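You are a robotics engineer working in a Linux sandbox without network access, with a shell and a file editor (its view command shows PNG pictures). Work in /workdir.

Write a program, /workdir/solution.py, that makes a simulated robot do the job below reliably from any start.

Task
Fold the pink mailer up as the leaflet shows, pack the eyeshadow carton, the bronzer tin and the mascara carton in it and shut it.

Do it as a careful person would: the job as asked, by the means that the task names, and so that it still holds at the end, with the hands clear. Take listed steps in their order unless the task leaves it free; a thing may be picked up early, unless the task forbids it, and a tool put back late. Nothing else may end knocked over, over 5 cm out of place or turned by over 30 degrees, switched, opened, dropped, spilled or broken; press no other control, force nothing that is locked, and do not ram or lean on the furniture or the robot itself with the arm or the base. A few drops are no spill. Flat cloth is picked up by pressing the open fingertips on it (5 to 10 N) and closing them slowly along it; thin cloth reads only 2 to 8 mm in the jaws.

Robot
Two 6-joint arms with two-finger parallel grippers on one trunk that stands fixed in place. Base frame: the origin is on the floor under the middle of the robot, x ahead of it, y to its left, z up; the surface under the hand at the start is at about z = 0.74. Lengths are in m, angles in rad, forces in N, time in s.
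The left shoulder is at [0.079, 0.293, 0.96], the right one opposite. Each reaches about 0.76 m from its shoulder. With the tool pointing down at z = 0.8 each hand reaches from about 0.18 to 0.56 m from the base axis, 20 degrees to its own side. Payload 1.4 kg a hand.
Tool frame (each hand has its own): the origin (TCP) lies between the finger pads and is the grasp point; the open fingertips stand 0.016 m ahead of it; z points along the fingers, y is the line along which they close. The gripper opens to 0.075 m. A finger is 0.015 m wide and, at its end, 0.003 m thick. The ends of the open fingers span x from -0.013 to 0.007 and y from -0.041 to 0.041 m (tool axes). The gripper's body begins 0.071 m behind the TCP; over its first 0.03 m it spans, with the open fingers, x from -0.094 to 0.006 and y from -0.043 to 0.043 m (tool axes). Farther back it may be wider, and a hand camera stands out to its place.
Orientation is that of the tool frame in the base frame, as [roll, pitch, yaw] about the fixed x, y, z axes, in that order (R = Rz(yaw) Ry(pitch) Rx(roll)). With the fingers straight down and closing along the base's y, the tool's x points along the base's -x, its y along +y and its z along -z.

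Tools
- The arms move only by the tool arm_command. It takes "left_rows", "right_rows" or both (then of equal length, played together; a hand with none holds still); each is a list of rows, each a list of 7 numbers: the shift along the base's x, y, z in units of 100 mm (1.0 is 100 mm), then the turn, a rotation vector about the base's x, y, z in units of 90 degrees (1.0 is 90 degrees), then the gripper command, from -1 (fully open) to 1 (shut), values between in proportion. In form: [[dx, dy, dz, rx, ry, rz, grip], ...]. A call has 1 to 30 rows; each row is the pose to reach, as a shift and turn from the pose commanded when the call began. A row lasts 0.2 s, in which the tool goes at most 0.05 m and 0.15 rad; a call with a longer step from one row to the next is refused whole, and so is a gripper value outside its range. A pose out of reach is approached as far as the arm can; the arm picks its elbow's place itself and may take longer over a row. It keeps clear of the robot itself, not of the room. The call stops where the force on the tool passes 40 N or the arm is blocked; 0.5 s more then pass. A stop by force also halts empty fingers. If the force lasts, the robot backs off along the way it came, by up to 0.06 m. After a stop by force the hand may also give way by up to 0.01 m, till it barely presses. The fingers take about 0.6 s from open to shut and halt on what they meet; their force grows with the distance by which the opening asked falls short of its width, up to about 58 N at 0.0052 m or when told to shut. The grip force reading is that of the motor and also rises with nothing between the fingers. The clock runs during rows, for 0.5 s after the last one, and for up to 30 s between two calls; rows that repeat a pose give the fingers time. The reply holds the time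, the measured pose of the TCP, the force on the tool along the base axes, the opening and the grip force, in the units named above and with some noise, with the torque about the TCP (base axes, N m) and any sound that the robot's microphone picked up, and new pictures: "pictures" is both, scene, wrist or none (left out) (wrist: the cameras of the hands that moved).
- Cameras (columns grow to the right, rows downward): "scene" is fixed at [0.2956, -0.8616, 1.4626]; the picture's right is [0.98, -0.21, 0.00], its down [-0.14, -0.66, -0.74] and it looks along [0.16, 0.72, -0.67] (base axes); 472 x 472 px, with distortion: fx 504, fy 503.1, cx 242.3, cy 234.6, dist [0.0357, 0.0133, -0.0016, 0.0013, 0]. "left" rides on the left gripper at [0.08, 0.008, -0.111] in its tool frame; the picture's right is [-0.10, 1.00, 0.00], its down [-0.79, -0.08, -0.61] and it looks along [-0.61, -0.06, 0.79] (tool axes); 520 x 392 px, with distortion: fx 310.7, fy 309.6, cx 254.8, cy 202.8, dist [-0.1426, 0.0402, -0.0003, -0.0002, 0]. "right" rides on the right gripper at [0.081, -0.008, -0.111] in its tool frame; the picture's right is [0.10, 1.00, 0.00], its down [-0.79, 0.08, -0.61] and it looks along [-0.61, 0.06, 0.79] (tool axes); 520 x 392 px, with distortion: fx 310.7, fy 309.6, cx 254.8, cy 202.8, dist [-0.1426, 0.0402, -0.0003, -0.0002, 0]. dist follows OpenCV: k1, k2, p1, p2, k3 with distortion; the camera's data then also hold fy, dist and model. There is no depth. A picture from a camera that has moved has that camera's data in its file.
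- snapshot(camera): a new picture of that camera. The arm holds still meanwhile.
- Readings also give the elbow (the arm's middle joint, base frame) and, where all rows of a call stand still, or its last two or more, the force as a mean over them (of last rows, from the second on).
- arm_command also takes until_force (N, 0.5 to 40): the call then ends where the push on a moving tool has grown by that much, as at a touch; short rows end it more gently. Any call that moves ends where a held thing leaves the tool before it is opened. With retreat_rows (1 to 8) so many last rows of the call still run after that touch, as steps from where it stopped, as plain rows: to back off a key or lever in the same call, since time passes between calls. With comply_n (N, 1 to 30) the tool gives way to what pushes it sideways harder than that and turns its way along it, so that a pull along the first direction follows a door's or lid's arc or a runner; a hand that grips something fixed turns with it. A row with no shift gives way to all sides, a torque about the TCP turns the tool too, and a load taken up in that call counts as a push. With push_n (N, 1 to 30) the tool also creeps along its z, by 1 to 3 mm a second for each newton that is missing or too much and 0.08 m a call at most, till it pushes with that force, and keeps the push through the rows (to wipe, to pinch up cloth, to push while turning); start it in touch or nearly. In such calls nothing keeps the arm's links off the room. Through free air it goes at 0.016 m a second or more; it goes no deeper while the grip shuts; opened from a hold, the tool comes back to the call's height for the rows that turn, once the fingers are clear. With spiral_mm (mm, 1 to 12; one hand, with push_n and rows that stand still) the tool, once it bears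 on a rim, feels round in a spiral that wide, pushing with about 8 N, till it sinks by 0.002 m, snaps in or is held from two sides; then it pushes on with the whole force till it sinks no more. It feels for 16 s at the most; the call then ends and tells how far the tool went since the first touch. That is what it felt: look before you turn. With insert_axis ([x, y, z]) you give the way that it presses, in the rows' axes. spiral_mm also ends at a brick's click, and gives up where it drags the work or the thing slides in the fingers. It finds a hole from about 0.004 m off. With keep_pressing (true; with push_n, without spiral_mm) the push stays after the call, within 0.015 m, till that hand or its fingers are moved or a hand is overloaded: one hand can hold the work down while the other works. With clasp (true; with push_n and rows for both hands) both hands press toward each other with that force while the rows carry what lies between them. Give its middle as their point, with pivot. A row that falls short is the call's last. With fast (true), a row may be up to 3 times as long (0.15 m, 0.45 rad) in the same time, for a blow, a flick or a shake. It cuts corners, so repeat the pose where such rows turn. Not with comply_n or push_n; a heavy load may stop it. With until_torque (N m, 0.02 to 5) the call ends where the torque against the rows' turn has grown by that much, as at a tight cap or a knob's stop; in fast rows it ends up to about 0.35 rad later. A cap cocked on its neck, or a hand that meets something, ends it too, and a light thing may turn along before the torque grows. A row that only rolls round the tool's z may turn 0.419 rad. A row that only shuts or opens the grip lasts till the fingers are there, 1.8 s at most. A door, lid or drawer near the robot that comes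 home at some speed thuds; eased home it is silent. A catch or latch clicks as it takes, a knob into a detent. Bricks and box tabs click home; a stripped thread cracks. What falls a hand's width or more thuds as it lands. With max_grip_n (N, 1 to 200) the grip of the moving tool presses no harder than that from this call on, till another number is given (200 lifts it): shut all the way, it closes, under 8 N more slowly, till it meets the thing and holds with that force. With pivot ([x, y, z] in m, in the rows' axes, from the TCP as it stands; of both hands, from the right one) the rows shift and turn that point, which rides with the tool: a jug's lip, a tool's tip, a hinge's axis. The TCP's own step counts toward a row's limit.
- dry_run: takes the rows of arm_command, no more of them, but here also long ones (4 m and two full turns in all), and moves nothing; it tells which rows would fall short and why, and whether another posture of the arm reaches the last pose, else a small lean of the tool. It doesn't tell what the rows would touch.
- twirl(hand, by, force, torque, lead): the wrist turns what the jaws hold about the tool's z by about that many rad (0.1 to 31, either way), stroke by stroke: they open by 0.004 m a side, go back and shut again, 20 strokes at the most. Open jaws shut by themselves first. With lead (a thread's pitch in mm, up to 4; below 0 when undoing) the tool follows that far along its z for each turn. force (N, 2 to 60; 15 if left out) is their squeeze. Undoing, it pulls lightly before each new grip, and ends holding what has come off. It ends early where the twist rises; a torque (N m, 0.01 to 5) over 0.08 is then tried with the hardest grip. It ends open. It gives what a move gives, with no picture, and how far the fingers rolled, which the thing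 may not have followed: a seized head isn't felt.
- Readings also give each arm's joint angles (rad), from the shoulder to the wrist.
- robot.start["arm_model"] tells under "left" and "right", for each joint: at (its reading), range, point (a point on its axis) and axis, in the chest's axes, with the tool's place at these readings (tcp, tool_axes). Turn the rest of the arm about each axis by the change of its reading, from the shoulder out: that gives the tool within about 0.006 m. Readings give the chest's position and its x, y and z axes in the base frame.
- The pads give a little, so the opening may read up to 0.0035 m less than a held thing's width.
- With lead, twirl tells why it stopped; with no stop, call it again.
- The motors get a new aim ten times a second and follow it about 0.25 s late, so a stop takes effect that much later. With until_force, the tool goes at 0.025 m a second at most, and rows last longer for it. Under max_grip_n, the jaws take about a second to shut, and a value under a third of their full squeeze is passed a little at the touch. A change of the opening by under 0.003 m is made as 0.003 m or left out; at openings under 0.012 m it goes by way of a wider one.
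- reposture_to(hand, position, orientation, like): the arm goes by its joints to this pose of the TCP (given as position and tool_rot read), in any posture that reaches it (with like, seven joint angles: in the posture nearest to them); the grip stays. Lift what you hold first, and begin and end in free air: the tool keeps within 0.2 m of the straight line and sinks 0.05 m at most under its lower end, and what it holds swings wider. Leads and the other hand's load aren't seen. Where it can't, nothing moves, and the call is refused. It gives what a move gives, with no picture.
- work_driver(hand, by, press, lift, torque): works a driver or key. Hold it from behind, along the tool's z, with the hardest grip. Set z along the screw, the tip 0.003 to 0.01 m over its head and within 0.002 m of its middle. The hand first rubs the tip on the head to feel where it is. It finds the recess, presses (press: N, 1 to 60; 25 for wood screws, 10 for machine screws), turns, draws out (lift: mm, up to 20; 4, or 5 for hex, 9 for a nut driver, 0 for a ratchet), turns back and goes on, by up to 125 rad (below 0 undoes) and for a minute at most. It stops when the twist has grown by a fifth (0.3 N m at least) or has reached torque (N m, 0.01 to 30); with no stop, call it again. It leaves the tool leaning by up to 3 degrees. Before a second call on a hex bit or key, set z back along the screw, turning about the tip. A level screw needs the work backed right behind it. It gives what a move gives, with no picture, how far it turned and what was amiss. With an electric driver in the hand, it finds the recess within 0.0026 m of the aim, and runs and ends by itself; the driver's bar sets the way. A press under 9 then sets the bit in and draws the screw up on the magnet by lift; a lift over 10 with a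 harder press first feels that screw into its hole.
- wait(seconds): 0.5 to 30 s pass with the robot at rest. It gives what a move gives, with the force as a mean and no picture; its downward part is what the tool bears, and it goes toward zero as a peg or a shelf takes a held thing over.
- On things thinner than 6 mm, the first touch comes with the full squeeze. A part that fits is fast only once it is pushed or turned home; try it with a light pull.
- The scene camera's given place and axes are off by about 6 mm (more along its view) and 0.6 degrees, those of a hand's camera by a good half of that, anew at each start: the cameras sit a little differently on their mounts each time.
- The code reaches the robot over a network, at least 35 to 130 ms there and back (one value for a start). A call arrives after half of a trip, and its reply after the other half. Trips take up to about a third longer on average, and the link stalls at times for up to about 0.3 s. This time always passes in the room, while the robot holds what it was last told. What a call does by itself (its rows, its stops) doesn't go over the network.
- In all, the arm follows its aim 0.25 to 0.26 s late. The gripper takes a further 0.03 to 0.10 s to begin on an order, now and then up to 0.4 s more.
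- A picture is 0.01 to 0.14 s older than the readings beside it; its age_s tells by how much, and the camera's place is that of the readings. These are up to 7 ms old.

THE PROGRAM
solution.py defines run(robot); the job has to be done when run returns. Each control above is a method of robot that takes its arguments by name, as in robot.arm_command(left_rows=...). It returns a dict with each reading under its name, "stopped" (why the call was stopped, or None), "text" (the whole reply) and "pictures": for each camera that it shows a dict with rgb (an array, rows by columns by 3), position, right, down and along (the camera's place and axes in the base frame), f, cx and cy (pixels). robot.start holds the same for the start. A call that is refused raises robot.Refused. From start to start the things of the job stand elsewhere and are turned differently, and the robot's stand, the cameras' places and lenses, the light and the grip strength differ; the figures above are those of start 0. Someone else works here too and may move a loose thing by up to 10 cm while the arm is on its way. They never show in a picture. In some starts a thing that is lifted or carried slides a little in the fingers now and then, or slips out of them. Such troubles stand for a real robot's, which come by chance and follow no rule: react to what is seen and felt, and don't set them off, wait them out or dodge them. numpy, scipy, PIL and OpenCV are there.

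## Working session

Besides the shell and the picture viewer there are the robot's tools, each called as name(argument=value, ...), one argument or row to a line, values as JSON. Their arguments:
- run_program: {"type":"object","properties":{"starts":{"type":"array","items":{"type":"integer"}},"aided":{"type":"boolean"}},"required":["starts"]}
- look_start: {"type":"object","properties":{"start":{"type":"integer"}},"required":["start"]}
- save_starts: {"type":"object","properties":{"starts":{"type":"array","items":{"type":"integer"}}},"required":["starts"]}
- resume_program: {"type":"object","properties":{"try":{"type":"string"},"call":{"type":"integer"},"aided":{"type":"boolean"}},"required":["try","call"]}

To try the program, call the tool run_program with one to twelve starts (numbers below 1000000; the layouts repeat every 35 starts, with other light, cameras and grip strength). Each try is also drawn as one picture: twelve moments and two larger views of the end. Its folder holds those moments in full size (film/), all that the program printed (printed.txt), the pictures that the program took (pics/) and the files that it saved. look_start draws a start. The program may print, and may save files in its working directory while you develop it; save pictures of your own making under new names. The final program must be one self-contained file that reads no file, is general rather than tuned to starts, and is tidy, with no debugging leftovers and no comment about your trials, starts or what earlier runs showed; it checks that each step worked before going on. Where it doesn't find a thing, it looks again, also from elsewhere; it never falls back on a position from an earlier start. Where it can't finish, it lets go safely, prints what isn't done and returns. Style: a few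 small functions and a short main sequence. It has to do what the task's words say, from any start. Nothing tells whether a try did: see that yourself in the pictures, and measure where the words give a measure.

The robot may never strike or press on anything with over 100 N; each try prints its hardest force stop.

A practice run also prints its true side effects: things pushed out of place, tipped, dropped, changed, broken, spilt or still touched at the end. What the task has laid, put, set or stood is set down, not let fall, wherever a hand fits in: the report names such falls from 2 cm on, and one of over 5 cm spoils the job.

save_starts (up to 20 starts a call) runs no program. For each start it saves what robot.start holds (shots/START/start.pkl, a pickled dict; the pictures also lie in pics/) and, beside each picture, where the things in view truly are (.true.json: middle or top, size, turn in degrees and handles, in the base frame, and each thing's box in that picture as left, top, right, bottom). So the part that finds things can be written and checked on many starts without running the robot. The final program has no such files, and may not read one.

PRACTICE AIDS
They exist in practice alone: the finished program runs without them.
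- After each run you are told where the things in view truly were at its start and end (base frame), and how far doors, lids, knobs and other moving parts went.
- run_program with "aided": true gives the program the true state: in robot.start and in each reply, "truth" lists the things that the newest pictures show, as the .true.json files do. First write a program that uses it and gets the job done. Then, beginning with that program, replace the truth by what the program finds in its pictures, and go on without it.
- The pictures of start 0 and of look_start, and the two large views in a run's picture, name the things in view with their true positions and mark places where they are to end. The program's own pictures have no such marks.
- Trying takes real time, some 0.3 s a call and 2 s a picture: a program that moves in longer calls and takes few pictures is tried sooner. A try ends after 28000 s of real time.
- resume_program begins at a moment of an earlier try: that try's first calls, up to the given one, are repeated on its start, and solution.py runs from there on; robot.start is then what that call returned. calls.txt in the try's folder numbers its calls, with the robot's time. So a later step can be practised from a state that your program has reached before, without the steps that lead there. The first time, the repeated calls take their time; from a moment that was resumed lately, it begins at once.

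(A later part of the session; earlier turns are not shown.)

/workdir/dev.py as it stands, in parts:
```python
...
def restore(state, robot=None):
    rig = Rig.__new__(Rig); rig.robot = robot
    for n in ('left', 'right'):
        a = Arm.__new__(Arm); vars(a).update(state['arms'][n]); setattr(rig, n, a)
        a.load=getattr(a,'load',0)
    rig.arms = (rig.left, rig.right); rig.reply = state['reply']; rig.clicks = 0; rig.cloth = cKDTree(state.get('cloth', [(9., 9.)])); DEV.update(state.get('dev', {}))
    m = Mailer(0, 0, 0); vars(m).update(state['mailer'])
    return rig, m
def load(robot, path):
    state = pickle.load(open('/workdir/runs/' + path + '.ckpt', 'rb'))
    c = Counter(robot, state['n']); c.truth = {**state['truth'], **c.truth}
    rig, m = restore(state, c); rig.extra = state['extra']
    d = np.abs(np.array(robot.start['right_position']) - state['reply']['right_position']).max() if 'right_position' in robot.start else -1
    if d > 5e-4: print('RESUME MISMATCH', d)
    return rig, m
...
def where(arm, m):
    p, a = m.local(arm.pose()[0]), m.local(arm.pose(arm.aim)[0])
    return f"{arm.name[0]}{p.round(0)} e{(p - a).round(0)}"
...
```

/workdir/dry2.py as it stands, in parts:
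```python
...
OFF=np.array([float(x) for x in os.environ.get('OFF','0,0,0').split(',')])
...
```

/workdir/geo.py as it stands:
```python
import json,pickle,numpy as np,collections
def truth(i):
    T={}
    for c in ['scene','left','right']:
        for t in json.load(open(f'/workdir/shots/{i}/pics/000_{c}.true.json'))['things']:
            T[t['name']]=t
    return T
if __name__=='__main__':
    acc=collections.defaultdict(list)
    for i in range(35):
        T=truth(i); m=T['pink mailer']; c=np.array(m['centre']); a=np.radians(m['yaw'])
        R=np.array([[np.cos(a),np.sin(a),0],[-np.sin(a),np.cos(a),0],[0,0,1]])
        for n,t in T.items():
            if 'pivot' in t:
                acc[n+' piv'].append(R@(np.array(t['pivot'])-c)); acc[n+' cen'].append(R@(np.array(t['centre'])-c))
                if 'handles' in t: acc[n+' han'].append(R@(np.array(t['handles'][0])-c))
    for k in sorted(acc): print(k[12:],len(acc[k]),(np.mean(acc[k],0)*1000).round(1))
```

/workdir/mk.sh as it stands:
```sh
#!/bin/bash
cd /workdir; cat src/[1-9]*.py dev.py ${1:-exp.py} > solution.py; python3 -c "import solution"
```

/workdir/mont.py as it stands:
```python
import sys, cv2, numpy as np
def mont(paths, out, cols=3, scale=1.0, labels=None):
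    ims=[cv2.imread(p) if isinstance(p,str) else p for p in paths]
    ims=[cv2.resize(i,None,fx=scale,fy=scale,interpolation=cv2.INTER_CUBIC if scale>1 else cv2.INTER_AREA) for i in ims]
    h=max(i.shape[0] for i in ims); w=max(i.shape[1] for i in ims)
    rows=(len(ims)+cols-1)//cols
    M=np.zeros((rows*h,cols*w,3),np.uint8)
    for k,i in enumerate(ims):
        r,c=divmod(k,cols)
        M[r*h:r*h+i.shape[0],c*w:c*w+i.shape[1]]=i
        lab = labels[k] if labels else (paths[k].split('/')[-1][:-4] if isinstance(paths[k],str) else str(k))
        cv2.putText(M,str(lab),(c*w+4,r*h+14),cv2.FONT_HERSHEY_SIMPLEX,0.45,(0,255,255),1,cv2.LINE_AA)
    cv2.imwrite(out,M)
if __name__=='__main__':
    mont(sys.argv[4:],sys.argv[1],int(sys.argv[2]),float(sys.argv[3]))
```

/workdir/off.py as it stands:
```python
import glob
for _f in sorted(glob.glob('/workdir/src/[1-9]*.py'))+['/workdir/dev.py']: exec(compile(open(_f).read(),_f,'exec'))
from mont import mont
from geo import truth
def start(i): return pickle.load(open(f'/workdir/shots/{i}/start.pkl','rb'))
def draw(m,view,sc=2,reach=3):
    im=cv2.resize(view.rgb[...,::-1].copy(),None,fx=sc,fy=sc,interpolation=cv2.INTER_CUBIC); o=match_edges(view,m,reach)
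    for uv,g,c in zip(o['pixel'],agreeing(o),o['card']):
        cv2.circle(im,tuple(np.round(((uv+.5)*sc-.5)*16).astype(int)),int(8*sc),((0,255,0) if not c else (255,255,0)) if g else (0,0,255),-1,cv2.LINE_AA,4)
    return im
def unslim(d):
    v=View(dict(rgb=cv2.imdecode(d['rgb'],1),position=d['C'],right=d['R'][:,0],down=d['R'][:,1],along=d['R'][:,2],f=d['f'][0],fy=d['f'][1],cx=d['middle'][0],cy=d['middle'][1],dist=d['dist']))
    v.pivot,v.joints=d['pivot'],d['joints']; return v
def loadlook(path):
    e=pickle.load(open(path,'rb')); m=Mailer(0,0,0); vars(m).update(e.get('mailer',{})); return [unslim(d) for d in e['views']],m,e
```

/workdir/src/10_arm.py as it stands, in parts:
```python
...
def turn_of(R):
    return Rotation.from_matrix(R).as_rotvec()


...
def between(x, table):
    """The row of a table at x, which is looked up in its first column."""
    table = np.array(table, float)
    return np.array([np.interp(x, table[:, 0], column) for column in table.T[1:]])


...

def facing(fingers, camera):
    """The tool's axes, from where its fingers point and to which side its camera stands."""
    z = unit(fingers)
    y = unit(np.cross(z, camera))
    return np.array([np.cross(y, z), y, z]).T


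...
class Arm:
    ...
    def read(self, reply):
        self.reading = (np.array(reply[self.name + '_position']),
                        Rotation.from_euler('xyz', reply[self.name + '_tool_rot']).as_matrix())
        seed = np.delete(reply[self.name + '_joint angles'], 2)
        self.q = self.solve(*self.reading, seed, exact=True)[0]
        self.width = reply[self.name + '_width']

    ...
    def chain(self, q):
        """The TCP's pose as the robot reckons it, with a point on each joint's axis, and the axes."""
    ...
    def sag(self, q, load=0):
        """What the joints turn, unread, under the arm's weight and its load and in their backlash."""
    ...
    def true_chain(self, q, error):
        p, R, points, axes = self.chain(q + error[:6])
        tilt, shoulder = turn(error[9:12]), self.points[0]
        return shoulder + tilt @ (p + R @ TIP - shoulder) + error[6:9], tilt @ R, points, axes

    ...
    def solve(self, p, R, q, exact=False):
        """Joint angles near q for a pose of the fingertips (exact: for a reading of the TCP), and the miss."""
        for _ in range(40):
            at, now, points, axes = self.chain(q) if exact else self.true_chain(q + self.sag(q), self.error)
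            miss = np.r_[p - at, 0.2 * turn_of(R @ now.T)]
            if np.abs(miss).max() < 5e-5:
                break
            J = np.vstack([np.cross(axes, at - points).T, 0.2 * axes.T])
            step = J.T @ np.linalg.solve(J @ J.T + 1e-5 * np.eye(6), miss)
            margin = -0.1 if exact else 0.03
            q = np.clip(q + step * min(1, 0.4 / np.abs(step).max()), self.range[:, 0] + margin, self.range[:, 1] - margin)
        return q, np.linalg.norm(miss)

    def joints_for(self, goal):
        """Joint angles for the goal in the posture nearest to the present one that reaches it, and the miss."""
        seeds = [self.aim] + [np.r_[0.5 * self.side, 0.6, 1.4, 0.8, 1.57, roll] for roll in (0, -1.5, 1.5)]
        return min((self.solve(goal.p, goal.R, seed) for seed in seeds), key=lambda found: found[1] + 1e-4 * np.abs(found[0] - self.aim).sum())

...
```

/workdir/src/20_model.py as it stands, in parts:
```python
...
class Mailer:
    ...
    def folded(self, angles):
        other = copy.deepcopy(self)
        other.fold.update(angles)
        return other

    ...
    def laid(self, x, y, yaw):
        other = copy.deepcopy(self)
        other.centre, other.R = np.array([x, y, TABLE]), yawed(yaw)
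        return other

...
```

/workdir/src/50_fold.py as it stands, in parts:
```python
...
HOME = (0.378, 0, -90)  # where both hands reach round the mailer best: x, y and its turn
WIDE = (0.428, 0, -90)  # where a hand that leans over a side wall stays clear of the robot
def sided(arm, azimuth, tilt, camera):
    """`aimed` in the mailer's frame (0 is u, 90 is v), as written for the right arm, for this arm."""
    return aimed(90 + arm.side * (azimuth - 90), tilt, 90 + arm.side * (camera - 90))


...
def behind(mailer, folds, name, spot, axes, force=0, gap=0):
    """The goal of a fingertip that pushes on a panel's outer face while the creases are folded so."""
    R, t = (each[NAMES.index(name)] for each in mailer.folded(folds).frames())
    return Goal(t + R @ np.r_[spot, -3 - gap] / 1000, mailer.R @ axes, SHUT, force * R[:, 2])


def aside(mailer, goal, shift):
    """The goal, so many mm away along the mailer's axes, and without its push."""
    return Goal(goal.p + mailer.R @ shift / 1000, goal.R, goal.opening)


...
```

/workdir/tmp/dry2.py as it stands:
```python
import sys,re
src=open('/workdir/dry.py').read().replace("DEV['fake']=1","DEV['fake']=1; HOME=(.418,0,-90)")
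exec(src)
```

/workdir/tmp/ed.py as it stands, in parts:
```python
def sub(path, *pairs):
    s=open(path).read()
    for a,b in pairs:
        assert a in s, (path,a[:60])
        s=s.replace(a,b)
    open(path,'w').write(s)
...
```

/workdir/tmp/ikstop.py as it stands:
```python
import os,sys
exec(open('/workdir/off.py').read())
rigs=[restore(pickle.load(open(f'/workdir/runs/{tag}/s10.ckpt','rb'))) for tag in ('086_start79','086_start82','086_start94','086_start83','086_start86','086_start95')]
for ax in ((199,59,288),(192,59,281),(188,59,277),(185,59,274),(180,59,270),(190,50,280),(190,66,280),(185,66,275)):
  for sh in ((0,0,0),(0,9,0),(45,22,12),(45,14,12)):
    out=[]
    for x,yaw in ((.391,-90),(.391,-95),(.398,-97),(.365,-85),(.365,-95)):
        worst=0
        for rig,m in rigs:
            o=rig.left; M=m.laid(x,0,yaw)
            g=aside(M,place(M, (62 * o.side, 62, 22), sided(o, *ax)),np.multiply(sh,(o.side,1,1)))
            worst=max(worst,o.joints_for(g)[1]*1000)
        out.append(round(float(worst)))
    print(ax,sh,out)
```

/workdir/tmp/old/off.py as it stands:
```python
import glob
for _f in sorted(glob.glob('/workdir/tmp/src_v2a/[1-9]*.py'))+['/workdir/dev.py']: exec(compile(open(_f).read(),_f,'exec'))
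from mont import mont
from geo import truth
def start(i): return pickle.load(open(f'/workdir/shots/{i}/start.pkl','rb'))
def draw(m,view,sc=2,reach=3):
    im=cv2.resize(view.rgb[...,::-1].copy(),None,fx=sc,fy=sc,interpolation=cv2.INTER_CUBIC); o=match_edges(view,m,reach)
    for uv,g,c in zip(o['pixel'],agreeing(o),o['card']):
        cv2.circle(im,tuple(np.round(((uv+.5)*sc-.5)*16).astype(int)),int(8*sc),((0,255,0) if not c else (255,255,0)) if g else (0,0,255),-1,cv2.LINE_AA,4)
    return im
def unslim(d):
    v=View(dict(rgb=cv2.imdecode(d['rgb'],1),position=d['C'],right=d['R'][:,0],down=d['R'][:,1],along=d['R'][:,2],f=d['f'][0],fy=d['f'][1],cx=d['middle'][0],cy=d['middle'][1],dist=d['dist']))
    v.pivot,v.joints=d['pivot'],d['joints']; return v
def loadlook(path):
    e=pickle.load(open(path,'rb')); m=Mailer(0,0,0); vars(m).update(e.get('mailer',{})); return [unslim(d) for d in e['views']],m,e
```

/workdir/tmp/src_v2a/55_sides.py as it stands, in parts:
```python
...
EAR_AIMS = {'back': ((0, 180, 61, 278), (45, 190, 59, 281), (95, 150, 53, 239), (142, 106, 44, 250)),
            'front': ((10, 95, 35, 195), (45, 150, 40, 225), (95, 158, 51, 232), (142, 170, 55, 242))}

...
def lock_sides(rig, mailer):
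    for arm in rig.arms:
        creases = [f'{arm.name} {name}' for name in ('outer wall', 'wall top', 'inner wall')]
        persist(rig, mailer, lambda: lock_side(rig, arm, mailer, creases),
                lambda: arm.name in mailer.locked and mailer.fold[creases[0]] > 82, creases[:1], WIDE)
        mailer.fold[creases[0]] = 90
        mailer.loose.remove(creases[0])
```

```bash
cd /workdir; cat > tmp/e1.py <<'E'
exec(open('tmp/ed.py').read())
sub('src/10_arm.py',('''        for _ in range(40):
            at, now, points, axes = self.chain(q) if exact else self.true_chain(q + self.sag(q), self.error)
            miss = np.r_[p - at, 0.2 * turn_of(R @ now.T)]
            if np.abs(miss).max() < 5e-5:
                break
            J = np.vstack([np.cross(axes, at - points).T, 0.2 * axes.T])
            step = J.T @ np.linalg.solve(J @ J.T + 1e-5 * np.eye(6), miss)
            margin = -0.1 if exact else 0.03
            q = np.clip(q + step * min(1, 0.4 / np.abs(step).max()), self.range[:, 0] + margin, self.range[:, 1] - margin)
''','''        low, high = (self.range + np.array([1, -1]) * (-0.1 if exact else 0.03)).T
        for _ in range(40):
            at, now, points, axes = self.chain(q) if exact else self.true_chain(q + self.sag(q), self.error)
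            miss = np.r_[p - at, 0.2 * turn_of(R @ now.T)]
            if np.abs(miss).max() < 5e-5:
                break
            J = np.vstack([np.cross(axes, at - points).T, 0.2 * axes.T])
            step = least_step(J, miss)
            at_stop = np.where(step < 0, q <= low, q >= high)
            step = least_step(J * ~at_stop, miss) if at_stop.any() else step
            q = np.clip(q + step * 0.4 / max(0.4, np.abs(step).max()), low, high)
'''),('''def facing(fingers, camera):''','''def least_step(J, miss):
    return J.T @ np.linalg.solve(J @ J.T + 1e-5 * np.eye(6), miss)


def facing(fingers, camera):'''))
sub('src/55_sides.py',("mailer.loose.remove(creases[0])","mailer.loose.discard(creases[0])"))
E
python3 tmp/e1.py; python3 tmp/ikstop.py | head -12
cat > tmp/sweep.sh <<'E'
cd /workdir
(for off in 12.5,0,-4.9 12.5,0,4.9 0,12.5,-4.9 0,12.5,4.9; do echo "== $off"; OFF=$off IK=1 LIM=0 python3 dry2.py $1 $2 086_82 086_79 2>&1 | cut -c1-160 | awk '!/^IK/ || c++<8'; done) > tmp/sw1.txt &
(for off in -12.5,0,-4.9 -12.5,0,4.9 0,-12.5,4.9 0,-12.5,-4.9; do echo "== $off"; OFF=$off IK=1 LIM=0 python3 dry2.py $1 $2 086_82 086_79 2>&1 | cut -c1-160 | awk '!/^IK/ || c++<8'; done) > tmp/sw2.txt; wait; cat tmp/sw1.txt tmp/sw2.txt
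E
time bash tmp/sweep.sh 1 10
```

```text
(199, 59, 288) (0, 0, 0) [0, 8, 17, 0, 0]
(199, 59, 288) (0, 9, 0) [0, 12, 24, 0, 0]
(199, 59, 288) (45, 22, 12) [9, 24, 34, 0, 13]
(199, 59, 288) (45, 14, 12) [5, 21, 30, 0, 9]
(192, 59, 281) (0, 0, 0) [0, 0, 0, 0, 0]
(192, 59, 281) (0, 9, 0) [0, 0, 5, 0, 0]
(192, 59, 281) (45, 22, 12) [0, 7, 17, 0, 0]
(192, 59, 281) (45, 14, 12) [0, 3, 13, 0, 0]
(188, 59, 277) (0, 0, 0) [0, 0, 0, 0, 0]
(188, 59, 277) (0, 9, 0) [0, 0, 0, 0, 0]
(188, 59, 277) (45, 22, 12) [0, 0, 7, 0, 0]
(188, 59, 277) (45, 14, 12) [0, 0, 3, 0, 0]
== 12.5,0,-4.9
IK left 5mm 3deg [0.519 0.15  0.878] [-0.05  1.31  0.58  1.51  0.47  0.06]
== 12.5,0,4.9
== 0,12.5,-4.9
IK left 4mm 2deg [0.506 0.162 0.878] [-0.07  1.25  0.71  1.51  0.48 -0.  ]
== 0,12.5,4.9
== -12.5,0,-4.9
== -12.5,0,4.9
79 TROUBLE a pose is out of the left arm's reach ['persist:122', '<lambda>:55', 'fold_ear:25', 'travel:92']
== 0,-12.5,4.9
79 TROUBLE a pose is out of the left arm's reach ['persist:122', '<lambda>:55', 'fold_ear:25', 'travel:92']
== 0,-12.5,-4.9
real	1m53.470s
user	3m25.996s
sys	0m0.653s
```

```bash
cd /workdir; cat > tmp/ik2.py <<'E'
import os,sys
exec(open('/workdir/off.py').read())
rigs=[restore(pickle.load(open(f'/workdir/runs/{tag}/s0.ckpt','rb'))) for tag in ('086_start79','086_start82','086_start94','086_start83','086_start86','086_start95','086_start70','086_start85')]
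for wall,spot in (('front',WIDE),('back',HOME)):
  for side in ('left','right'):
   for a0 in (-35,-12,20):
    out=[]
    for off in ((0,0,0),(12.5,0,-4.9),(12.5,0,4.9),(-12.5,0,4.9),(-12.5,0,-4.9),(0,12.5,-4.9),(0,-12.5,4.9)):
        worst=(0,None)
        for rig,m in rigs:
            arm=getattr(rig,side); M=m.laid(*(np.array(spot)+np.array(off)*(.001,.001,1))).folded(dict(front=86,back=86))
            name=f'{side} {wall} ear'
            sp=135*arm.side,(np.interp(a0,(0,60),(65,71))+2)*(1 if wall=='back' else -1)
            first=behind(M,{name:a0},name,sp,sided(arm,*between(a0,EAR_AIMS[wall])),0,16)
            g=aside(M, first, (45 * arm.side, 0, 40) if wall == 'back' else (10 * arm.side, -25, 80))
            q,miss=arm.joints_for(g)
            if miss*1000>=worst[0]: worst=(miss*1000,q)
        out.append(worst)
    w=max(out,key=lambda e:e[0])
    print(wall,side,a0,[round(float(o[0])) for o in out],w[1].round(2))
E
python3 tmp/ik2.py
```

```text
front left -35 [0, 0, 12, 20, 0, 0, 21] [ 0.74 -0.16  2.71  0.01  1.9   2.03]
front left -12 [0, 0, 2, 10, 0, 0, 11] [ 0.7  -0.16  2.72  0.01  1.91  2.03]
front left 20 [0, 0, 0, 0, 0, 0, 0] [ 0.34 -0.09  2.7  -0.08  1.62  1.45]
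front right -35 [0, 5, 0, 0, 15, 15, 0] [ 0.78 -0.14  2.69  0.04  1.94  2.03]
front right -12 [0, 0, 0, 0, 5, 5, 0] [ 0.75 -0.14  2.69  0.05  1.94  2.03]
front right 20 [0, 0, 0, 0, 0, 0, 0] [ 0.49 -0.11  2.74 -0.07  1.68  1.72]
back left -35 [0, 0, 0, 0, 0, 0, 0] [-0.07  0.92  1.61  0.63  0.51 -0.16]
back left -12 [0, 0, 0, 0, 0, 0, 0] [-0.04  1.13  1.18  1.12  0.53 -0.45]
back left 20 [0, 0, 0, 0, 0, 0, 0] [-0.08  0.89  1.63  0.73  0.49 -0.22]
back right -35 [0, 0, 0, 0, 0, 0, 0] [-0.02  1.04  1.33  0.78  0.5  -0.2 ]
back right -12 [0, 0, 0, 0, 0, 0, 0] [-0.07  1.14  1.15  1.07  0.47 -0.41]
back right 20 [0, 0, 0, 0, 0, 0, 0] [-0.03  1.09  1.23  1.14  0.56 -0.51]
```

```bash
cd /workdir; sed -i "s/'front': ((10, 95, 35, 195)/'front': ((10, 95, 35, 203)/" src/55_sides.py; python3 tmp/ik2.py | head -6; python3 dry2.py 3 3 086_82 086_79 076_12; python3 dry2.py 10 10 086_82 086_79 076_12; ./mk.sh exp2.py; tail -3 solution.py
```

```text
front left -35 [0, 0, 0, 4, 0, 0, 4] [ 0.82 -0.21  2.73  0.1   1.98  2.03]
front left -12 [0, 0, 0, 0, 0, 0, 0] [ 0.38 -0.14  2.69 -0.01  1.68  1.44]
front left 20 [0, 0, 0, 0, 0, 0, 0] [ 0.29 -0.1   2.7  -0.14  1.46  1.36]
front right -35 [0, 0, 0, 0, 0, 0, 0] [ 0.62 -0.17  2.7   0.03  1.82  1.73]
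front right -12 [0, 0, 0, 0, 0, 0, 0] [ 0.55 -0.15  2.72  0.05  1.81  1.68]
front right 20 [0, 0, 0, 0, 0, 0, 0] [ 0.49 -0.11  2.72 -0.06  1.68  1.62]
    T=rig.robot.truth; a,b,c=[T.get(arm.name+' '+k,dict(now=0))['now'] for k in ('outer wall','wall top','inner wall')]
    return f"w{arm.width*1000:.1f} a{a:.1f} b{b:.1f} u{98.3+71.1*cos(a)+6.7*cos(a+b)+72*cos(a+b+c):.1f} z{71.1*sin(a)+6.7*sin(a+b)+72*sin(a+b+c):.1f} c{rig.clicks}"
def run(robot): go(robot)
```

resume_program(
  try="086_start79",
  call=510,
  aided=true,
)

```text
start 79: the program ran to its end; ended at 1290 s after 14 calls; force stops 0; side effects: none; picture: runs/087_start79/film.png
truly, at the start (base frame, m): pink mailer middle [0.428, -0.028, 0.741], turned -68.0 degrees; eyeshadow carton middle [0.478, 0.372, 0.748], turned -162.0 degrees; pink mailer inside top [0.432, -0.027, 0.743], turned -68.0 degrees; bronzer tin middle [0.603, 0.346, 0.748], turned -40.0 degrees; mascara carton middle [0.531, -0.422, 0.749], turned 132.0 degrees; pink mailer front wall middle [0.343, -0.063, 0.741], turned to 0.0 degrees (shut 90.0, open 0.0); pink mailer right front ear middle [0.389, -0.174, 0.741], turned to -0.0 degrees (shut 90.0, open 0.0); pink mailer right outer wall middle [0.478, -0.153, 0.741], turned to -0.0 degrees (shut 90.0, open 0.0); pink mailer left front ear middle [0.3, 0.049, 0.741], turned to -0.0 degrees (shut 90.0, open 0.0); pink mailer right wall top middle [0.493, -0.189, 0.741], turned to 0.0 degrees (shut 90.0, open 0.0); pink mailer right inner wall middle [0.507, -0.224, 0.741], turned to 0.0 degrees (shut 90.0, open 0.0); pink mailer left outer wall middle [0.378, 0.096, 0.741], turned to -0.0 degrees (shut 90.0, open 0.0); pink mailer back wall middle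 [0.514, 0.006, 0.741], turned to -0.0 degrees (shut 90.0, open 0.0); pink mailer right back ear middle [0.557, -0.106, 0.741], turned to 0.0 degrees (shut 90.0, open 0.0); pink mailer left wall top middle [0.364, 0.132, 0.741], turned to 0.0 degrees (shut 90.0, open 0.0); pink mailer left back ear middle [0.468, 0.117, 0.741], turned to 0.0 degrees (shut 90.0, open 0.0)
truly, at the end (base frame, m): pink mailer right wall top middle [0.391, -0.098, 0.812], turned to 90.9 degrees (shut 90.0, open 0.0); pink mailer left wall top middle [0.394, 0.092, 0.813], turned to 89.6 degrees (shut 90.0, open 0.0); pink mailer right outer wall middle [0.391, -0.102, 0.777], turned to 89.6 degrees (shut 90.0, open 0.0); pink mailer left outer wall middle [0.394, 0.095, 0.777], turned to 89.6 degrees (shut 90.0, open 0.0); pink mailer right inner wall middle [0.391, -0.095, 0.777], turned to 88.5 degrees (shut 90.0, open 0.0); pink mailer left inner wall middle [0.394, 0.088, 0.778], turned to 89.8 degrees (shut 90.0, open 0.0); pink mailer left lid wing middle [0.396, 0.083, 0.784], turned to 91.1 degrees (shut 90.0, open 0.0); pink mailer lid middle [0.393, -0.003, 0.81], turned to 91.4 degrees (shut 90.0, open 0.0); pink mailer front wall middle [0.336, -0.003, 0.777], turned to 89.3 degrees (shut 90.0, open 0.0); pink mailer back wall middle [0.449, -0.004, 0.777], turned to 91.0 degrees (shut 90.0, open 0.0)
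truly, parts that move: pink mailer front wall turns from 90 (shut) to 0 (open) degrees: 0 at the start, 0 to 147.5 on the way, 89.3 at the end; pink mailer right front ear turns from 90 (shut) to 0 (open) degrees: -0 at the start, -29.1 to 159 on the way, 89.5 at the end; pink mailer right outer wall turns from 90 (shut) to 0 (open) degrees: -0 at the start, -0 to 90.4 on the way, 89.6 at the end; pink mailer left front ear turns from 90 (shut) to 0 (open) degrees: -0 at the start, -29.1 to 154.4 on the way, 89.5 at the end; pink mailer right wall top turns from 90 (shut) to 0 (open) degrees: 0 at the start, -0.1 to 99.3 on the way, 90.9 at the end; pink mailer right inner wall turns from 90 (shut) to 0 (open) degrees: 0 at the start, 0 to 110.3 on the way, 88.5 at the end; pink mailer left outer wall turns from 90 (shut) to 0 (open) degrees: -0 at the start, -0.1 to 91.1 on the way, 89.6 at the end; pink mailer back wall turns from 90 (shut) to 0 (open) degrees: -0 at the start, -0.1 to 151.5 on the way, 91 at the end
from 086_start79/s10 1245.0
[s11 call 524 t=1290]
DONE
```

resume_program(
  try="086_start82",
  call=514,
  aided=true,
)

```text
start 82: the program ran to its end; ended at 1255 s after 14 calls; force stops 3, the hardest at 45 N; side effects: none; picture: runs/088_start82/film.png
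truly, at the start (base frame, m): pink mailer middle [0.461, 0.094, 0.741], turned -121.0 degrees; eyeshadow carton middle [0.432, 0.375, 0.748], turned 144.0 degrees; pink mailer inside top [0.465, 0.091, 0.743], turned -121.0 degrees; bronzer tin middle [0.587, 0.409, 0.748], turned 60.0 degrees; mascara carton middle [0.447, -0.389, 0.749], turned -178.0 degrees; pink mailer right inner wall middle [0.354, -0.088, 0.741], turned to 0.0 degrees (shut 90.0, open 0.0); pink mailer right wall top middle [0.373, -0.055, 0.741], turned to 0.0 degrees (shut 90.0, open 0.0); pink mailer right front ear middle [0.322, 0.036, 0.741], turned to -0.0 degrees (shut 90.0, open 0.0); pink mailer right outer wall middle [0.393, -0.022, 0.741], turned to -0.0 degrees (shut 90.0, open 0.0); pink mailer right back ear middle [0.478, -0.056, 0.741], turned to 0.0 degrees (shut 90.0, open 0.0); pink mailer front wall middle [0.382, 0.14, 0.741], turned to 0.0 degrees (shut 90.0, open 0.0); pink mailer right lid wing middle [0.56, -0.097, 0.741], turned to 0.0 degrees (shut 90.0, open 0.0); pink mailer back wall middle [0.541, 0.047, 0.741], turned to -0.0 degrees (shut 90.0, open 0.0); pink mailer lid middle [0.618, 0.001, 0.741], turned to -0.0 degrees (shut 90.0, open 0.0); pink mailer left front ear middle [0.444, 0.243, 0.741], turned to -0.0 degrees (shut 90.0, open 0.0)
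truly, at the end (base frame, m): pink mailer left wall top middle [0.373, 0.103, 0.812], turned to 93.0 degrees (shut 90.0, open 0.0); pink mailer right wall top middle [0.386, -0.087, 0.812], turned to 90.6 degrees (shut 90.0, open 0.0); pink mailer left outer wall middle [0.373, 0.106, 0.777], turned to 89.6 degrees (shut 90.0, open 0.0); pink mailer left inner wall middle [0.374, 0.099, 0.777], turned to 86.4 degrees (shut 90.0, open 0.0); pink mailer left lid wing middle [0.376, 0.091, 0.784], turned to 98.9 degrees (shut 90.0, open 0.0); pink mailer right outer wall middle [0.386, -0.09, 0.777], turned to 89.6 degrees (shut 90.0, open 0.0); pink mailer right inner wall middle [0.385, -0.083, 0.777], turned to 88.8 degrees (shut 90.0, open 0.0); pink mailer lid middle [0.38, 0.008, 0.81], turned to 91.4 degrees (shut 90.0, open 0.0); pink mailer front wall middle [0.323, 0.004, 0.777], turned to 89.3 degrees (shut 90.0, open 0.0)
truly, parts that move: pink mailer right inner wall turns from 90 (shut) to 0 (open) degrees: 0 at the start, 0 to 110.2 on the way, 88.8 at the end; pink mailer right wall top turns from 90 (shut) to 0 (open) degrees: 0 at the start, -0.1 to 99.5 on the way, 90.6 at the end; pink mailer right front ear turns from 90 (shut) to 0 (open) degrees: -0 at the start, -62.8 to 155 on the way, 89.5 at the end; pink mailer right outer wall turns from 90 (shut) to 0 (open) degrees: -0 at the start, -0.3 to 90.4 on the way, 89.6 at the end; pink mailer right back ear turns from 90 (shut) to 0 (open) degrees: 0 at the start, -43.2 to 154.8 on the way, 89.5 at the end; pink mailer front wall turns from 90 (shut) to 0 (open) degrees: 0 at the start, 0 to 156.4 on the way, 89.3 at the end; pink mailer right lid wing turns from 90 (shut) to 0 (open) degrees: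 0 at the start, 0 to 153.5 on the way, 90.8 at the end; pink mailer back wall turns from 90 (shut) to 0 (open) degrees: -0 at the start, -0.4 to 152.1 on the way, 91 at the end
from 086_start82/s10 1210.5
[s11 call 528 t=1254]
DONE
```

```bash
cd /workdir
cat final.py; python3 final.py; md5sum solution.py; wc -l solution.py; python3 -m pyflakes solution.py 2>/dev/null | head; grep -n "tr(rig\|log_\|report(\|DEV\|pickle\|open(" solution.py | head; tail -20 solution.py
```

```text
# builds the final solution.py: src without the logging lines
import glob, re
out = []
for f in sorted(glob.glob('src/[1-9]*.py')):
    for line in open(f).read().split('\n')[:-1]:
        if re.match(r"\s*(tr\(|log_look\(|log_sight\(|log_survey\(|report\(|s = f?'|s \+= )", line): continue
        out.append(line)
open('solution.py', 'w').write('\n'.join(out) + '\n')
3e29cb137f3968ce10b9fde2dfe9076f  solution.py
1872 solution.py
            ('the ears', lambda: turn_ears_in(rig, mailer)),
            ('the outer side walls', lambda: raise_sides(rig, mailer)),
            ('the inner side walls', lambda: lock_sides(rig, mailer)),
            *((f'packing the {item.name}', lambda item=item: pack(rig, mailer, item, items)) for item in items),
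            ("the lid's wings and flap", lambda: fold_lid_edges(rig, mailer)),
            ('shutting the lid', lambda: shut(rig, mailer))]


def run(robot):
    rig, todo = Rig(robot), [('the whole job', None)]
    try:
        mailer, foot = calibrate(rig)
        todo = steps(rig, mailer, cosmetics(), foot)
        while todo:
            todo[0][1]()
            todo.pop(0)
        print('The mailer is folded, packed and shut.')
    except Trouble as trouble:
        withdraw(rig)
        print(f'Stopped, as {trouble}. Not done: ' + ', '.join(name for name, _ in todo) + '.')
```

View /workdir/runs/088_start82/film.png

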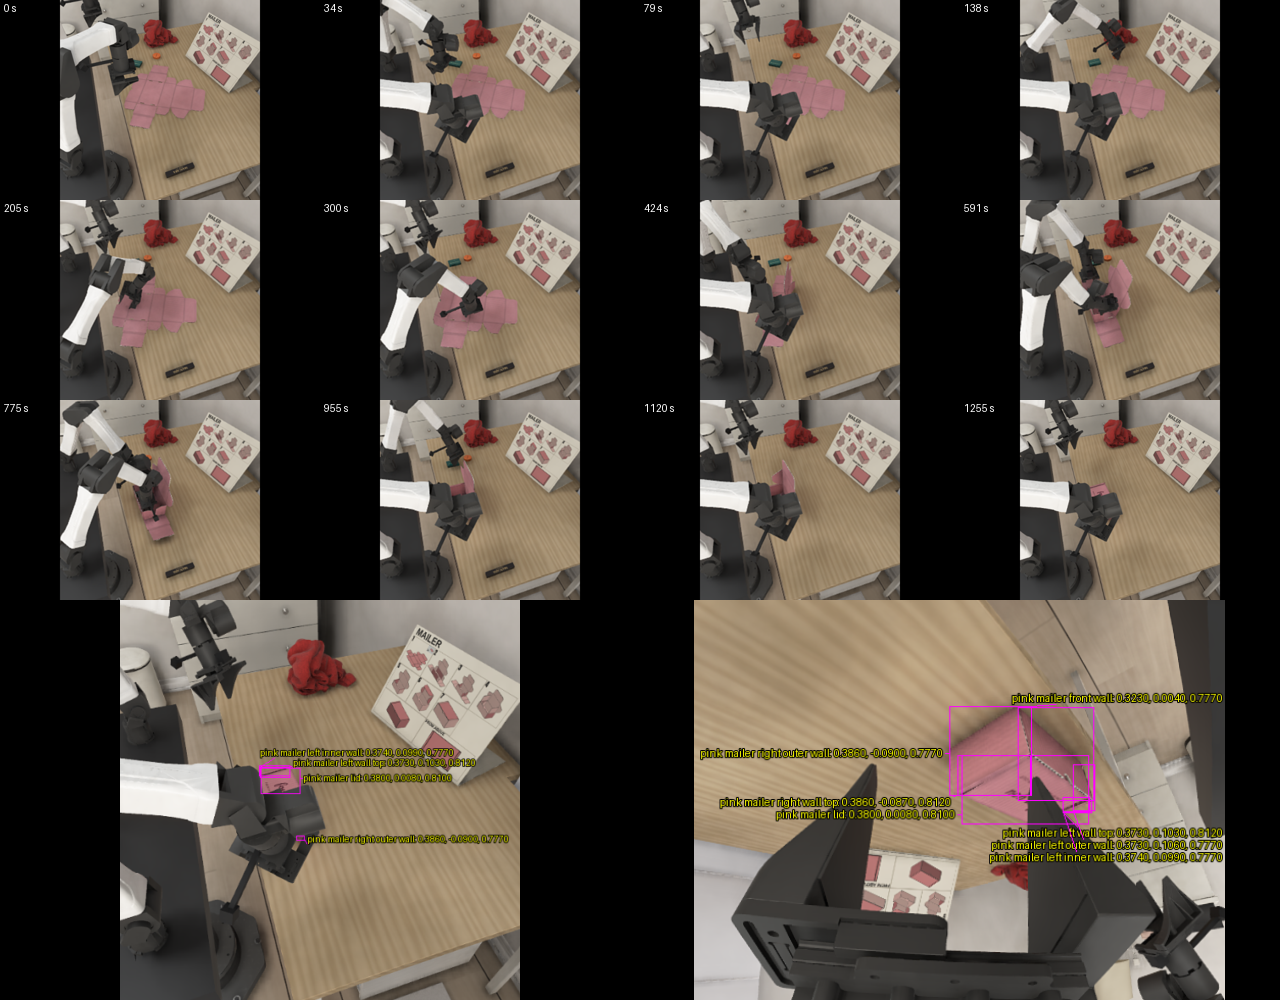

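```bash
cd /workdir; cp solution.py tmp/final_v3.py; python3 -c "import ast;ast.parse(open('solution.py').read());import solution;print('imports ok')"
```

```text
imports ok
```

run_program(
  starts=[105,106,107,108,109,110,111,112,113,114,115,116],
)

```text
start 105: the program ran to its end; ended at 1565 s after 730 calls; force stops 4, the hardest at 44 N; side effects: none; picture: runs/089_start105/film.png
truly, at the start (base frame, m): pink mailer middle [0.478, -0.037, 0.741], turned -151.0 degrees; eyeshadow carton middle [0.379, 0.263, 0.748], turned 55.0 degrees; pink mailer inside top [0.479, -0.041, 0.743], turned -151.0 degrees; bronzer tin middle [0.537, 0.27, 0.748], turned 6.0 degrees; mascara carton middle [0.432, -0.478, 0.749], turned 160.0 degrees; pink mailer right back ear middle [0.418, -0.175, 0.741], turned to 0.0 degrees (shut 90.0, open 0.0); pink mailer right wall top middle [0.327, -0.122, 0.741], turned to -0.0 degrees (shut 90.0, open 0.0); pink mailer right inner wall middle [0.294, -0.141, 0.741], turned to -0.0 degrees (shut 90.0, open 0.0); pink mailer right outer wall middle [0.361, -0.103, 0.741], turned to -0.0 degrees (shut 90.0, open 0.0); pink mailer right lid wing middle [0.468, -0.252, 0.741], turned to 0.0 degrees (shut 90.0, open 0.0); pink mailer right front ear middle [0.328, -0.017, 0.741], turned to -0.0 degrees (shut 90.0, open 0.0); pink mailer back wall middle [0.523, -0.117, 0.741], turned to -0.0 degrees (shut 90.0, open 0.0); pink mailer lid middle [0.567, -0.196, 0.741], turned to -0.0 degrees (shut 90.0, open 0.0); pink mailer front wall middle [0.432, 0.043, 0.741], turned to 0.0 degrees (shut 90.0, open 0.0); pink mailer tuck flap middle [0.61, -0.272, 0.741], turned to -0.0 degrees (shut 90.0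, open 0.0); pink mailer left back ear middle [0.627, -0.057, 0.741], turned to 0.0 degrees (shut 90.0, open 0.0)
truly, at the end (base frame, m): pink mailer middle [0.391, 0.011, 0.741], turned -89.0 degrees; eyeshadow carton middle [0.368, 0.386, 0.748], turned 1.0 degrees; pink mailer inside top [0.395, 0.011, 0.743], turned -89.0 degrees; bronzer tin middle [0.537, 0.27, 0.748], turned 6.0 degrees; mascara carton middle [0.423, 0.007, 0.752], turned -90.0 degrees; pink mailer left lid wing middle [0.446, 0.125, 0.867], turned to 1.0 degrees (shut 90.0, open 0.0); pink mailer right lid wing middle [0.452, -0.101, 0.867], turned to 0.0 degrees (shut 90.0, open 0.0); pink mailer left wall top middle [0.389, 0.106, 0.812], turned to 91.9 degrees (shut 90.0, open 0.0); pink mailer right wall top middle [0.394, -0.085, 0.813], turned to 89.4 degrees (shut 90.0, open 0.0); pink mailer tuck flap middle [0.451, 0.012, 0.954], turned to -0.4 degrees (shut 90.0, open 0.0); pink mailer left outer wall middle [0.389, 0.109, 0.777], turned to 89.6 degrees (shut 90.0, open 0.0); pink mailer right outer wall middle [0.394, -0.088, 0.777], turned to 89.6 degrees (shut 90.0, open 0.0); pink mailer left inner wall middle [0.389, 0.102, 0.777], turned to 87.5 degrees (shut 90.0, open 0.0); pink mailer right inner wall middle [0.394, -0.081, 0.778], turned to 90.0 degrees (shut 90.0, open 0.0); pink mailer lid middle [0.449, 0.012, 0.867], turned to -1.2 degrees (shut 90.0, open 0.0); pink mailer front wall middle [0.335, 0.009, 0.777], turned to 90.1 degrees (shut 90.0, open 0.0)
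truly, parts that move: pink mailer right back ear turns from 90 (shut) to 0 (open) degrees: 0 at the start, -37.4 to 155 on the way, 89.5 at the end; pink mailer right wall top turns from 90 (shut) to 0 (open) degrees: -0 at the start, -0.1 to 99.2 on the way, 89.4 at the end; pink mailer right inner wall turns from 90 (shut) to 0 (open) degrees: -0 at the start, -0 to 107.3 on the way, 90 at the end; pink mailer right outer wall turns from 90 (shut) to 0 (open) degrees: -0 at the start, -0.2 to 90.4 on the way, 89.6 at the end; pink mailer right lid wing turns from 90 (shut) to 0 (open) degrees: 0 at the start, 0 to 0.1 on the way, 0 at the end; pink mailer right front ear turns from 90 (shut) to 0 (open) degrees: -0 at the start, -58.1 to 156.4 on the way, 89.5 at the end; pink mailer back wall turns from 90 (shut) to 0 (open) degrees: -0 at the start, -0.3 to 150.6 on the way, 90.1 at the end; pink mailer lid turns from 90 (shut) to 0 (open) degrees: -0 at the start, -2.7 to 6.9 on the way, -1.2 at the end
Stopped, as the eyeshadow carton is not in the fingers. Not done: packing the eyeshadow carton, packing the bronzer tin, the lid's wings and flap, shutting the lid.

start 106: the program ran to its end; ended at 228 s after 163 calls; force stops 0; side effects: none; picture: runs/089_start106/film.png
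truly, at the start (base frame, m): pink mailer middle [0.399, 0.072, 0.741], turned -122.0 degrees; eyeshadow carton middle [0.328, 0.341, 0.748], turned -81.0 degrees; pink mailer inside top [0.402, 0.07, 0.743], turned -122.0 degrees; bronzer tin middle [0.516, 0.394, 0.748], turned -129.0 degrees; mascara carton middle [0.434, -0.413, 0.749], turned 70.0 degrees; pink mailer right wall top middle [0.308, -0.075, 0.741], turned to 0.0 degrees (shut 90.0, open 0.0); pink mailer right inner wall middle [0.287, -0.107, 0.741], turned to 0.0 degrees (shut 90.0, open 0.0); pink mailer right outer wall middle [0.328, -0.042, 0.741], turned to -0.0 degrees (shut 90.0, open 0.0); pink mailer right front ear middle [0.258, 0.018, 0.741], turned to -0.0 degrees (shut 90.0, open 0.0); pink mailer left front ear middle [0.385, 0.222, 0.741], turned to -0.0 degrees (shut 90.0, open 0.0); pink mailer right back ear middle [0.412, -0.077, 0.741], turned to 0.0 degrees (shut 90.0, open 0.0); pink mailer front wall middle [0.321, 0.121, 0.741], turned to 0.0 degrees (shut 90.0, open 0.0); pink mailer left outer wall middle [0.469, 0.186, 0.741], turned to -0.0 degrees (shut 90.0, open 0.0); pink mailer left wall top middle [0.49, 0.219, 0.741], turned to 0.0 degrees (shut 90.0, open 0.0); pink mailer back wall middle [0.477, 0.024, 0.741], turned to -0.0 degrees (shut 90.0, open 0.0); pink mailer left inner wall middle [0.51, 0.252, 0.741], turned to 0.0 degrees (shut 90.0, open 0.0)
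truly, at the end (base frame, m): pink mailer middle [0.399, 0.072, 0.741], turned -122.0 degrees; eyeshadow carton middle [0.328, 0.341, 0.748], turned -81.0 degrees; pink mailer inside top [0.402, 0.07, 0.743], turned -122.0 degrees; bronzer tin middle [0.516, 0.394, 0.748], turned -129.0 degrees; mascara carton middle [0.434, -0.413, 0.749], turned 70.0 degrees; pink mailer left front ear middle [0.385, 0.222, 0.741], turned to -0.0 degrees (shut 90.0, open 0.0); pink mailer front wall middle [0.321, 0.121, 0.741], turned to 0.0 degrees (shut 90.0, open 0.0); pink mailer right inner wall middle [0.287, -0.107, 0.741], turned to 0.0 degrees (shut 90.0, open 0.0); pink mailer left outer wall middle [0.469, 0.186, 0.741], turned to -0.0 degrees (shut 90.0, open 0.0); pink mailer left wall top middle [0.49, 0.219, 0.741], turned to 0.0 degrees (shut 90.0, open 0.0); pink mailer right wall top middle [0.308, -0.075, 0.741], turned to 0.0 degrees (shut 90.0, open 0.0); pink mailer left inner wall middle [0.51, 0.252, 0.741], turned to 0.0 degrees (shut 90.0, open 0.0); pink mailer right back ear middle [0.412, -0.077, 0.741], turned to 0.0 degrees (shut 90.0, open 0.0); pink mailer right outer wall middle [0.328, -0.042, 0.741], turned to -0.0 degrees (shut 90.0, open 0.0); pink mailer right lid wing middle [0.494, -0.12, 0.741], turned to 0.0 degrees (shut 90.0, open 0.0); pink mailer right front ear middle [0.258, 0.018, 0.741], turned to -0.0 degrees (shut 90.0, open 0.0)
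truly, parts that move: pink mailer right wall top turns from 90 (shut) to 0 (open) degrees: 0 at the start, 0 to 0 on the way, 0 at the end; pink mailer right inner wall turns from 90 (shut) to 0 (open) degrees: 0 at the start, 0 to 0 on the way, 0 at the end; pink mailer right outer wall turns from 90 (shut) to 0 (open) degrees: -0 at the start, -0 to -0 on the way, -0 at the end; pink mailer right front ear turns from 90 (shut) to 0 (open) degrees: -0 at the start, -0 to -0 on the way, -0 at the end; pink mailer left front ear turns from 90 (shut) to 0 (open) degrees: -0 at the start, -0 to -0 on the way, -0 at the end; pink mailer right back ear turns from 90 (shut) to 0 (open) degrees: 0 at the start, 0 to 0 on the way, 0 at the end; pink mailer front wall turns from 90 (shut) to 0 (open) degrees: 0 at the start, 0 to 0 on the way, 0 at the end; pink mailer left outer wall turns from 90 (shut) to 0 (open) degrees: -0 at the start, -0 to -0 on the way, -0 at the end
Stopped, as the flat mailer is not found. Not done: the whole job.

start 107: the program ran to its end; ended at 1323 s after 548 calls; force stops 0; side effects: none; picture: runs/089_start107/film.png
truly, at the start (base frame, m): pink mailer middle [0.412, -0.009, 0.741], turned -116.0 degrees; eyeshadow carton middle [0.324, 0.308, 0.748], turned 45.0 degrees; pink mailer inside top [0.416, -0.011, 0.743], turned -116.0 degrees; bronzer tin middle [0.429, 0.309, 0.748], turned 126.0 degrees; mascara carton middle [0.431, -0.353, 0.749], turned -179.0 degrees; pink mailer left front ear middle [0.384, 0.139, 0.741], turned to -0.0 degrees (shut 90.0, open 0.0); pink mailer right outer wall middle [0.353, -0.129, 0.741], turned to -0.0 degrees (shut 90.0, open 0.0); pink mailer right wall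 top middle [0.335, -0.164, 0.741], turned to 0.0 degrees (shut 90.0, open 0.0); pink mailer right front ear middle [0.278, -0.077, 0.741], turned to -0.0 degrees (shut 90.0, open 0.0); pink mailer right inner wall middle [0.318, -0.198, 0.741], turned to 0.0 degrees (shut 90.0, open 0.0); pink mailer left wall top middle [0.489, 0.146, 0.741], turned to 0.0 degrees (shut 90.0, open 0.0); pink mailer left inner wall middle [0.506, 0.18, 0.741], turned to 0.0 degrees (shut 90.0, open 0.0); pink mailer left outer wall middle [0.472, 0.111, 0.741], turned to -0.0 degrees (shut 90.0, open 0.0); pink mailer right back ear middle [0.44, -0.157, 0.741], turned to 0.0 degrees (shut 90.0, open 0.0); pink mailer front wall middle [0.33, 0.032, 0.741], turned to 0.0 degrees (shut 90.0, open 0.0); pink mailer back wall middle [0.495, -0.05, 0.741], turned to -0.0 degrees (shut 90.0, open 0.0)
truly, at the end (base frame, m): pink mailer left wall top middle [0.384, 0.099, 0.813], turned to 90.3 degrees (shut 90.0, open 0.0); pink mailer right wall top middle [0.398, -0.091, 0.813], turned to 90.0 degrees (shut 90.0, open 0.0); pink mailer left outer wall middle [0.384, 0.102, 0.777], turned to 89.6 degrees (shut 90.0, open 0.0); pink mailer right outer wall middle [0.398, -0.094, 0.777], turned to 89.6 degrees (shut 90.0, open 0.0); pink mailer left inner wall middle [0.384, 0.095, 0.778], turned to 89.1 degrees (shut 90.0, open 0.0); pink mailer left lid wing middle [0.386, 0.091, 0.784], turned to 90.4 degrees (shut 90.0, open 0.0); pink mailer right inner wall middle [0.398, -0.087, 0.778], turned to 89.4 degrees (shut 90.0, open 0.0); pink mailer lid middle [0.391, 0.004, 0.81], turned to 91.4 degrees (shut 90.0, open 0.0); pink mailer front wall middle [0.334, 0.0, 0.777], turned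 to 89.3 degrees (shut 90.0, open 0.0); red t-shirt middle [0.553, 0.564, 0.784], its own corners (two of the hem, then the upper outer ends) [[0.56, 0.47, 0.743], [0.534, 0.574, 0.742], [0.681, 0.483, 0.752], [0.493, 0.495, 0.741]], the middle of its top edge [0.584, 0.674, 0.745], 12% lying open
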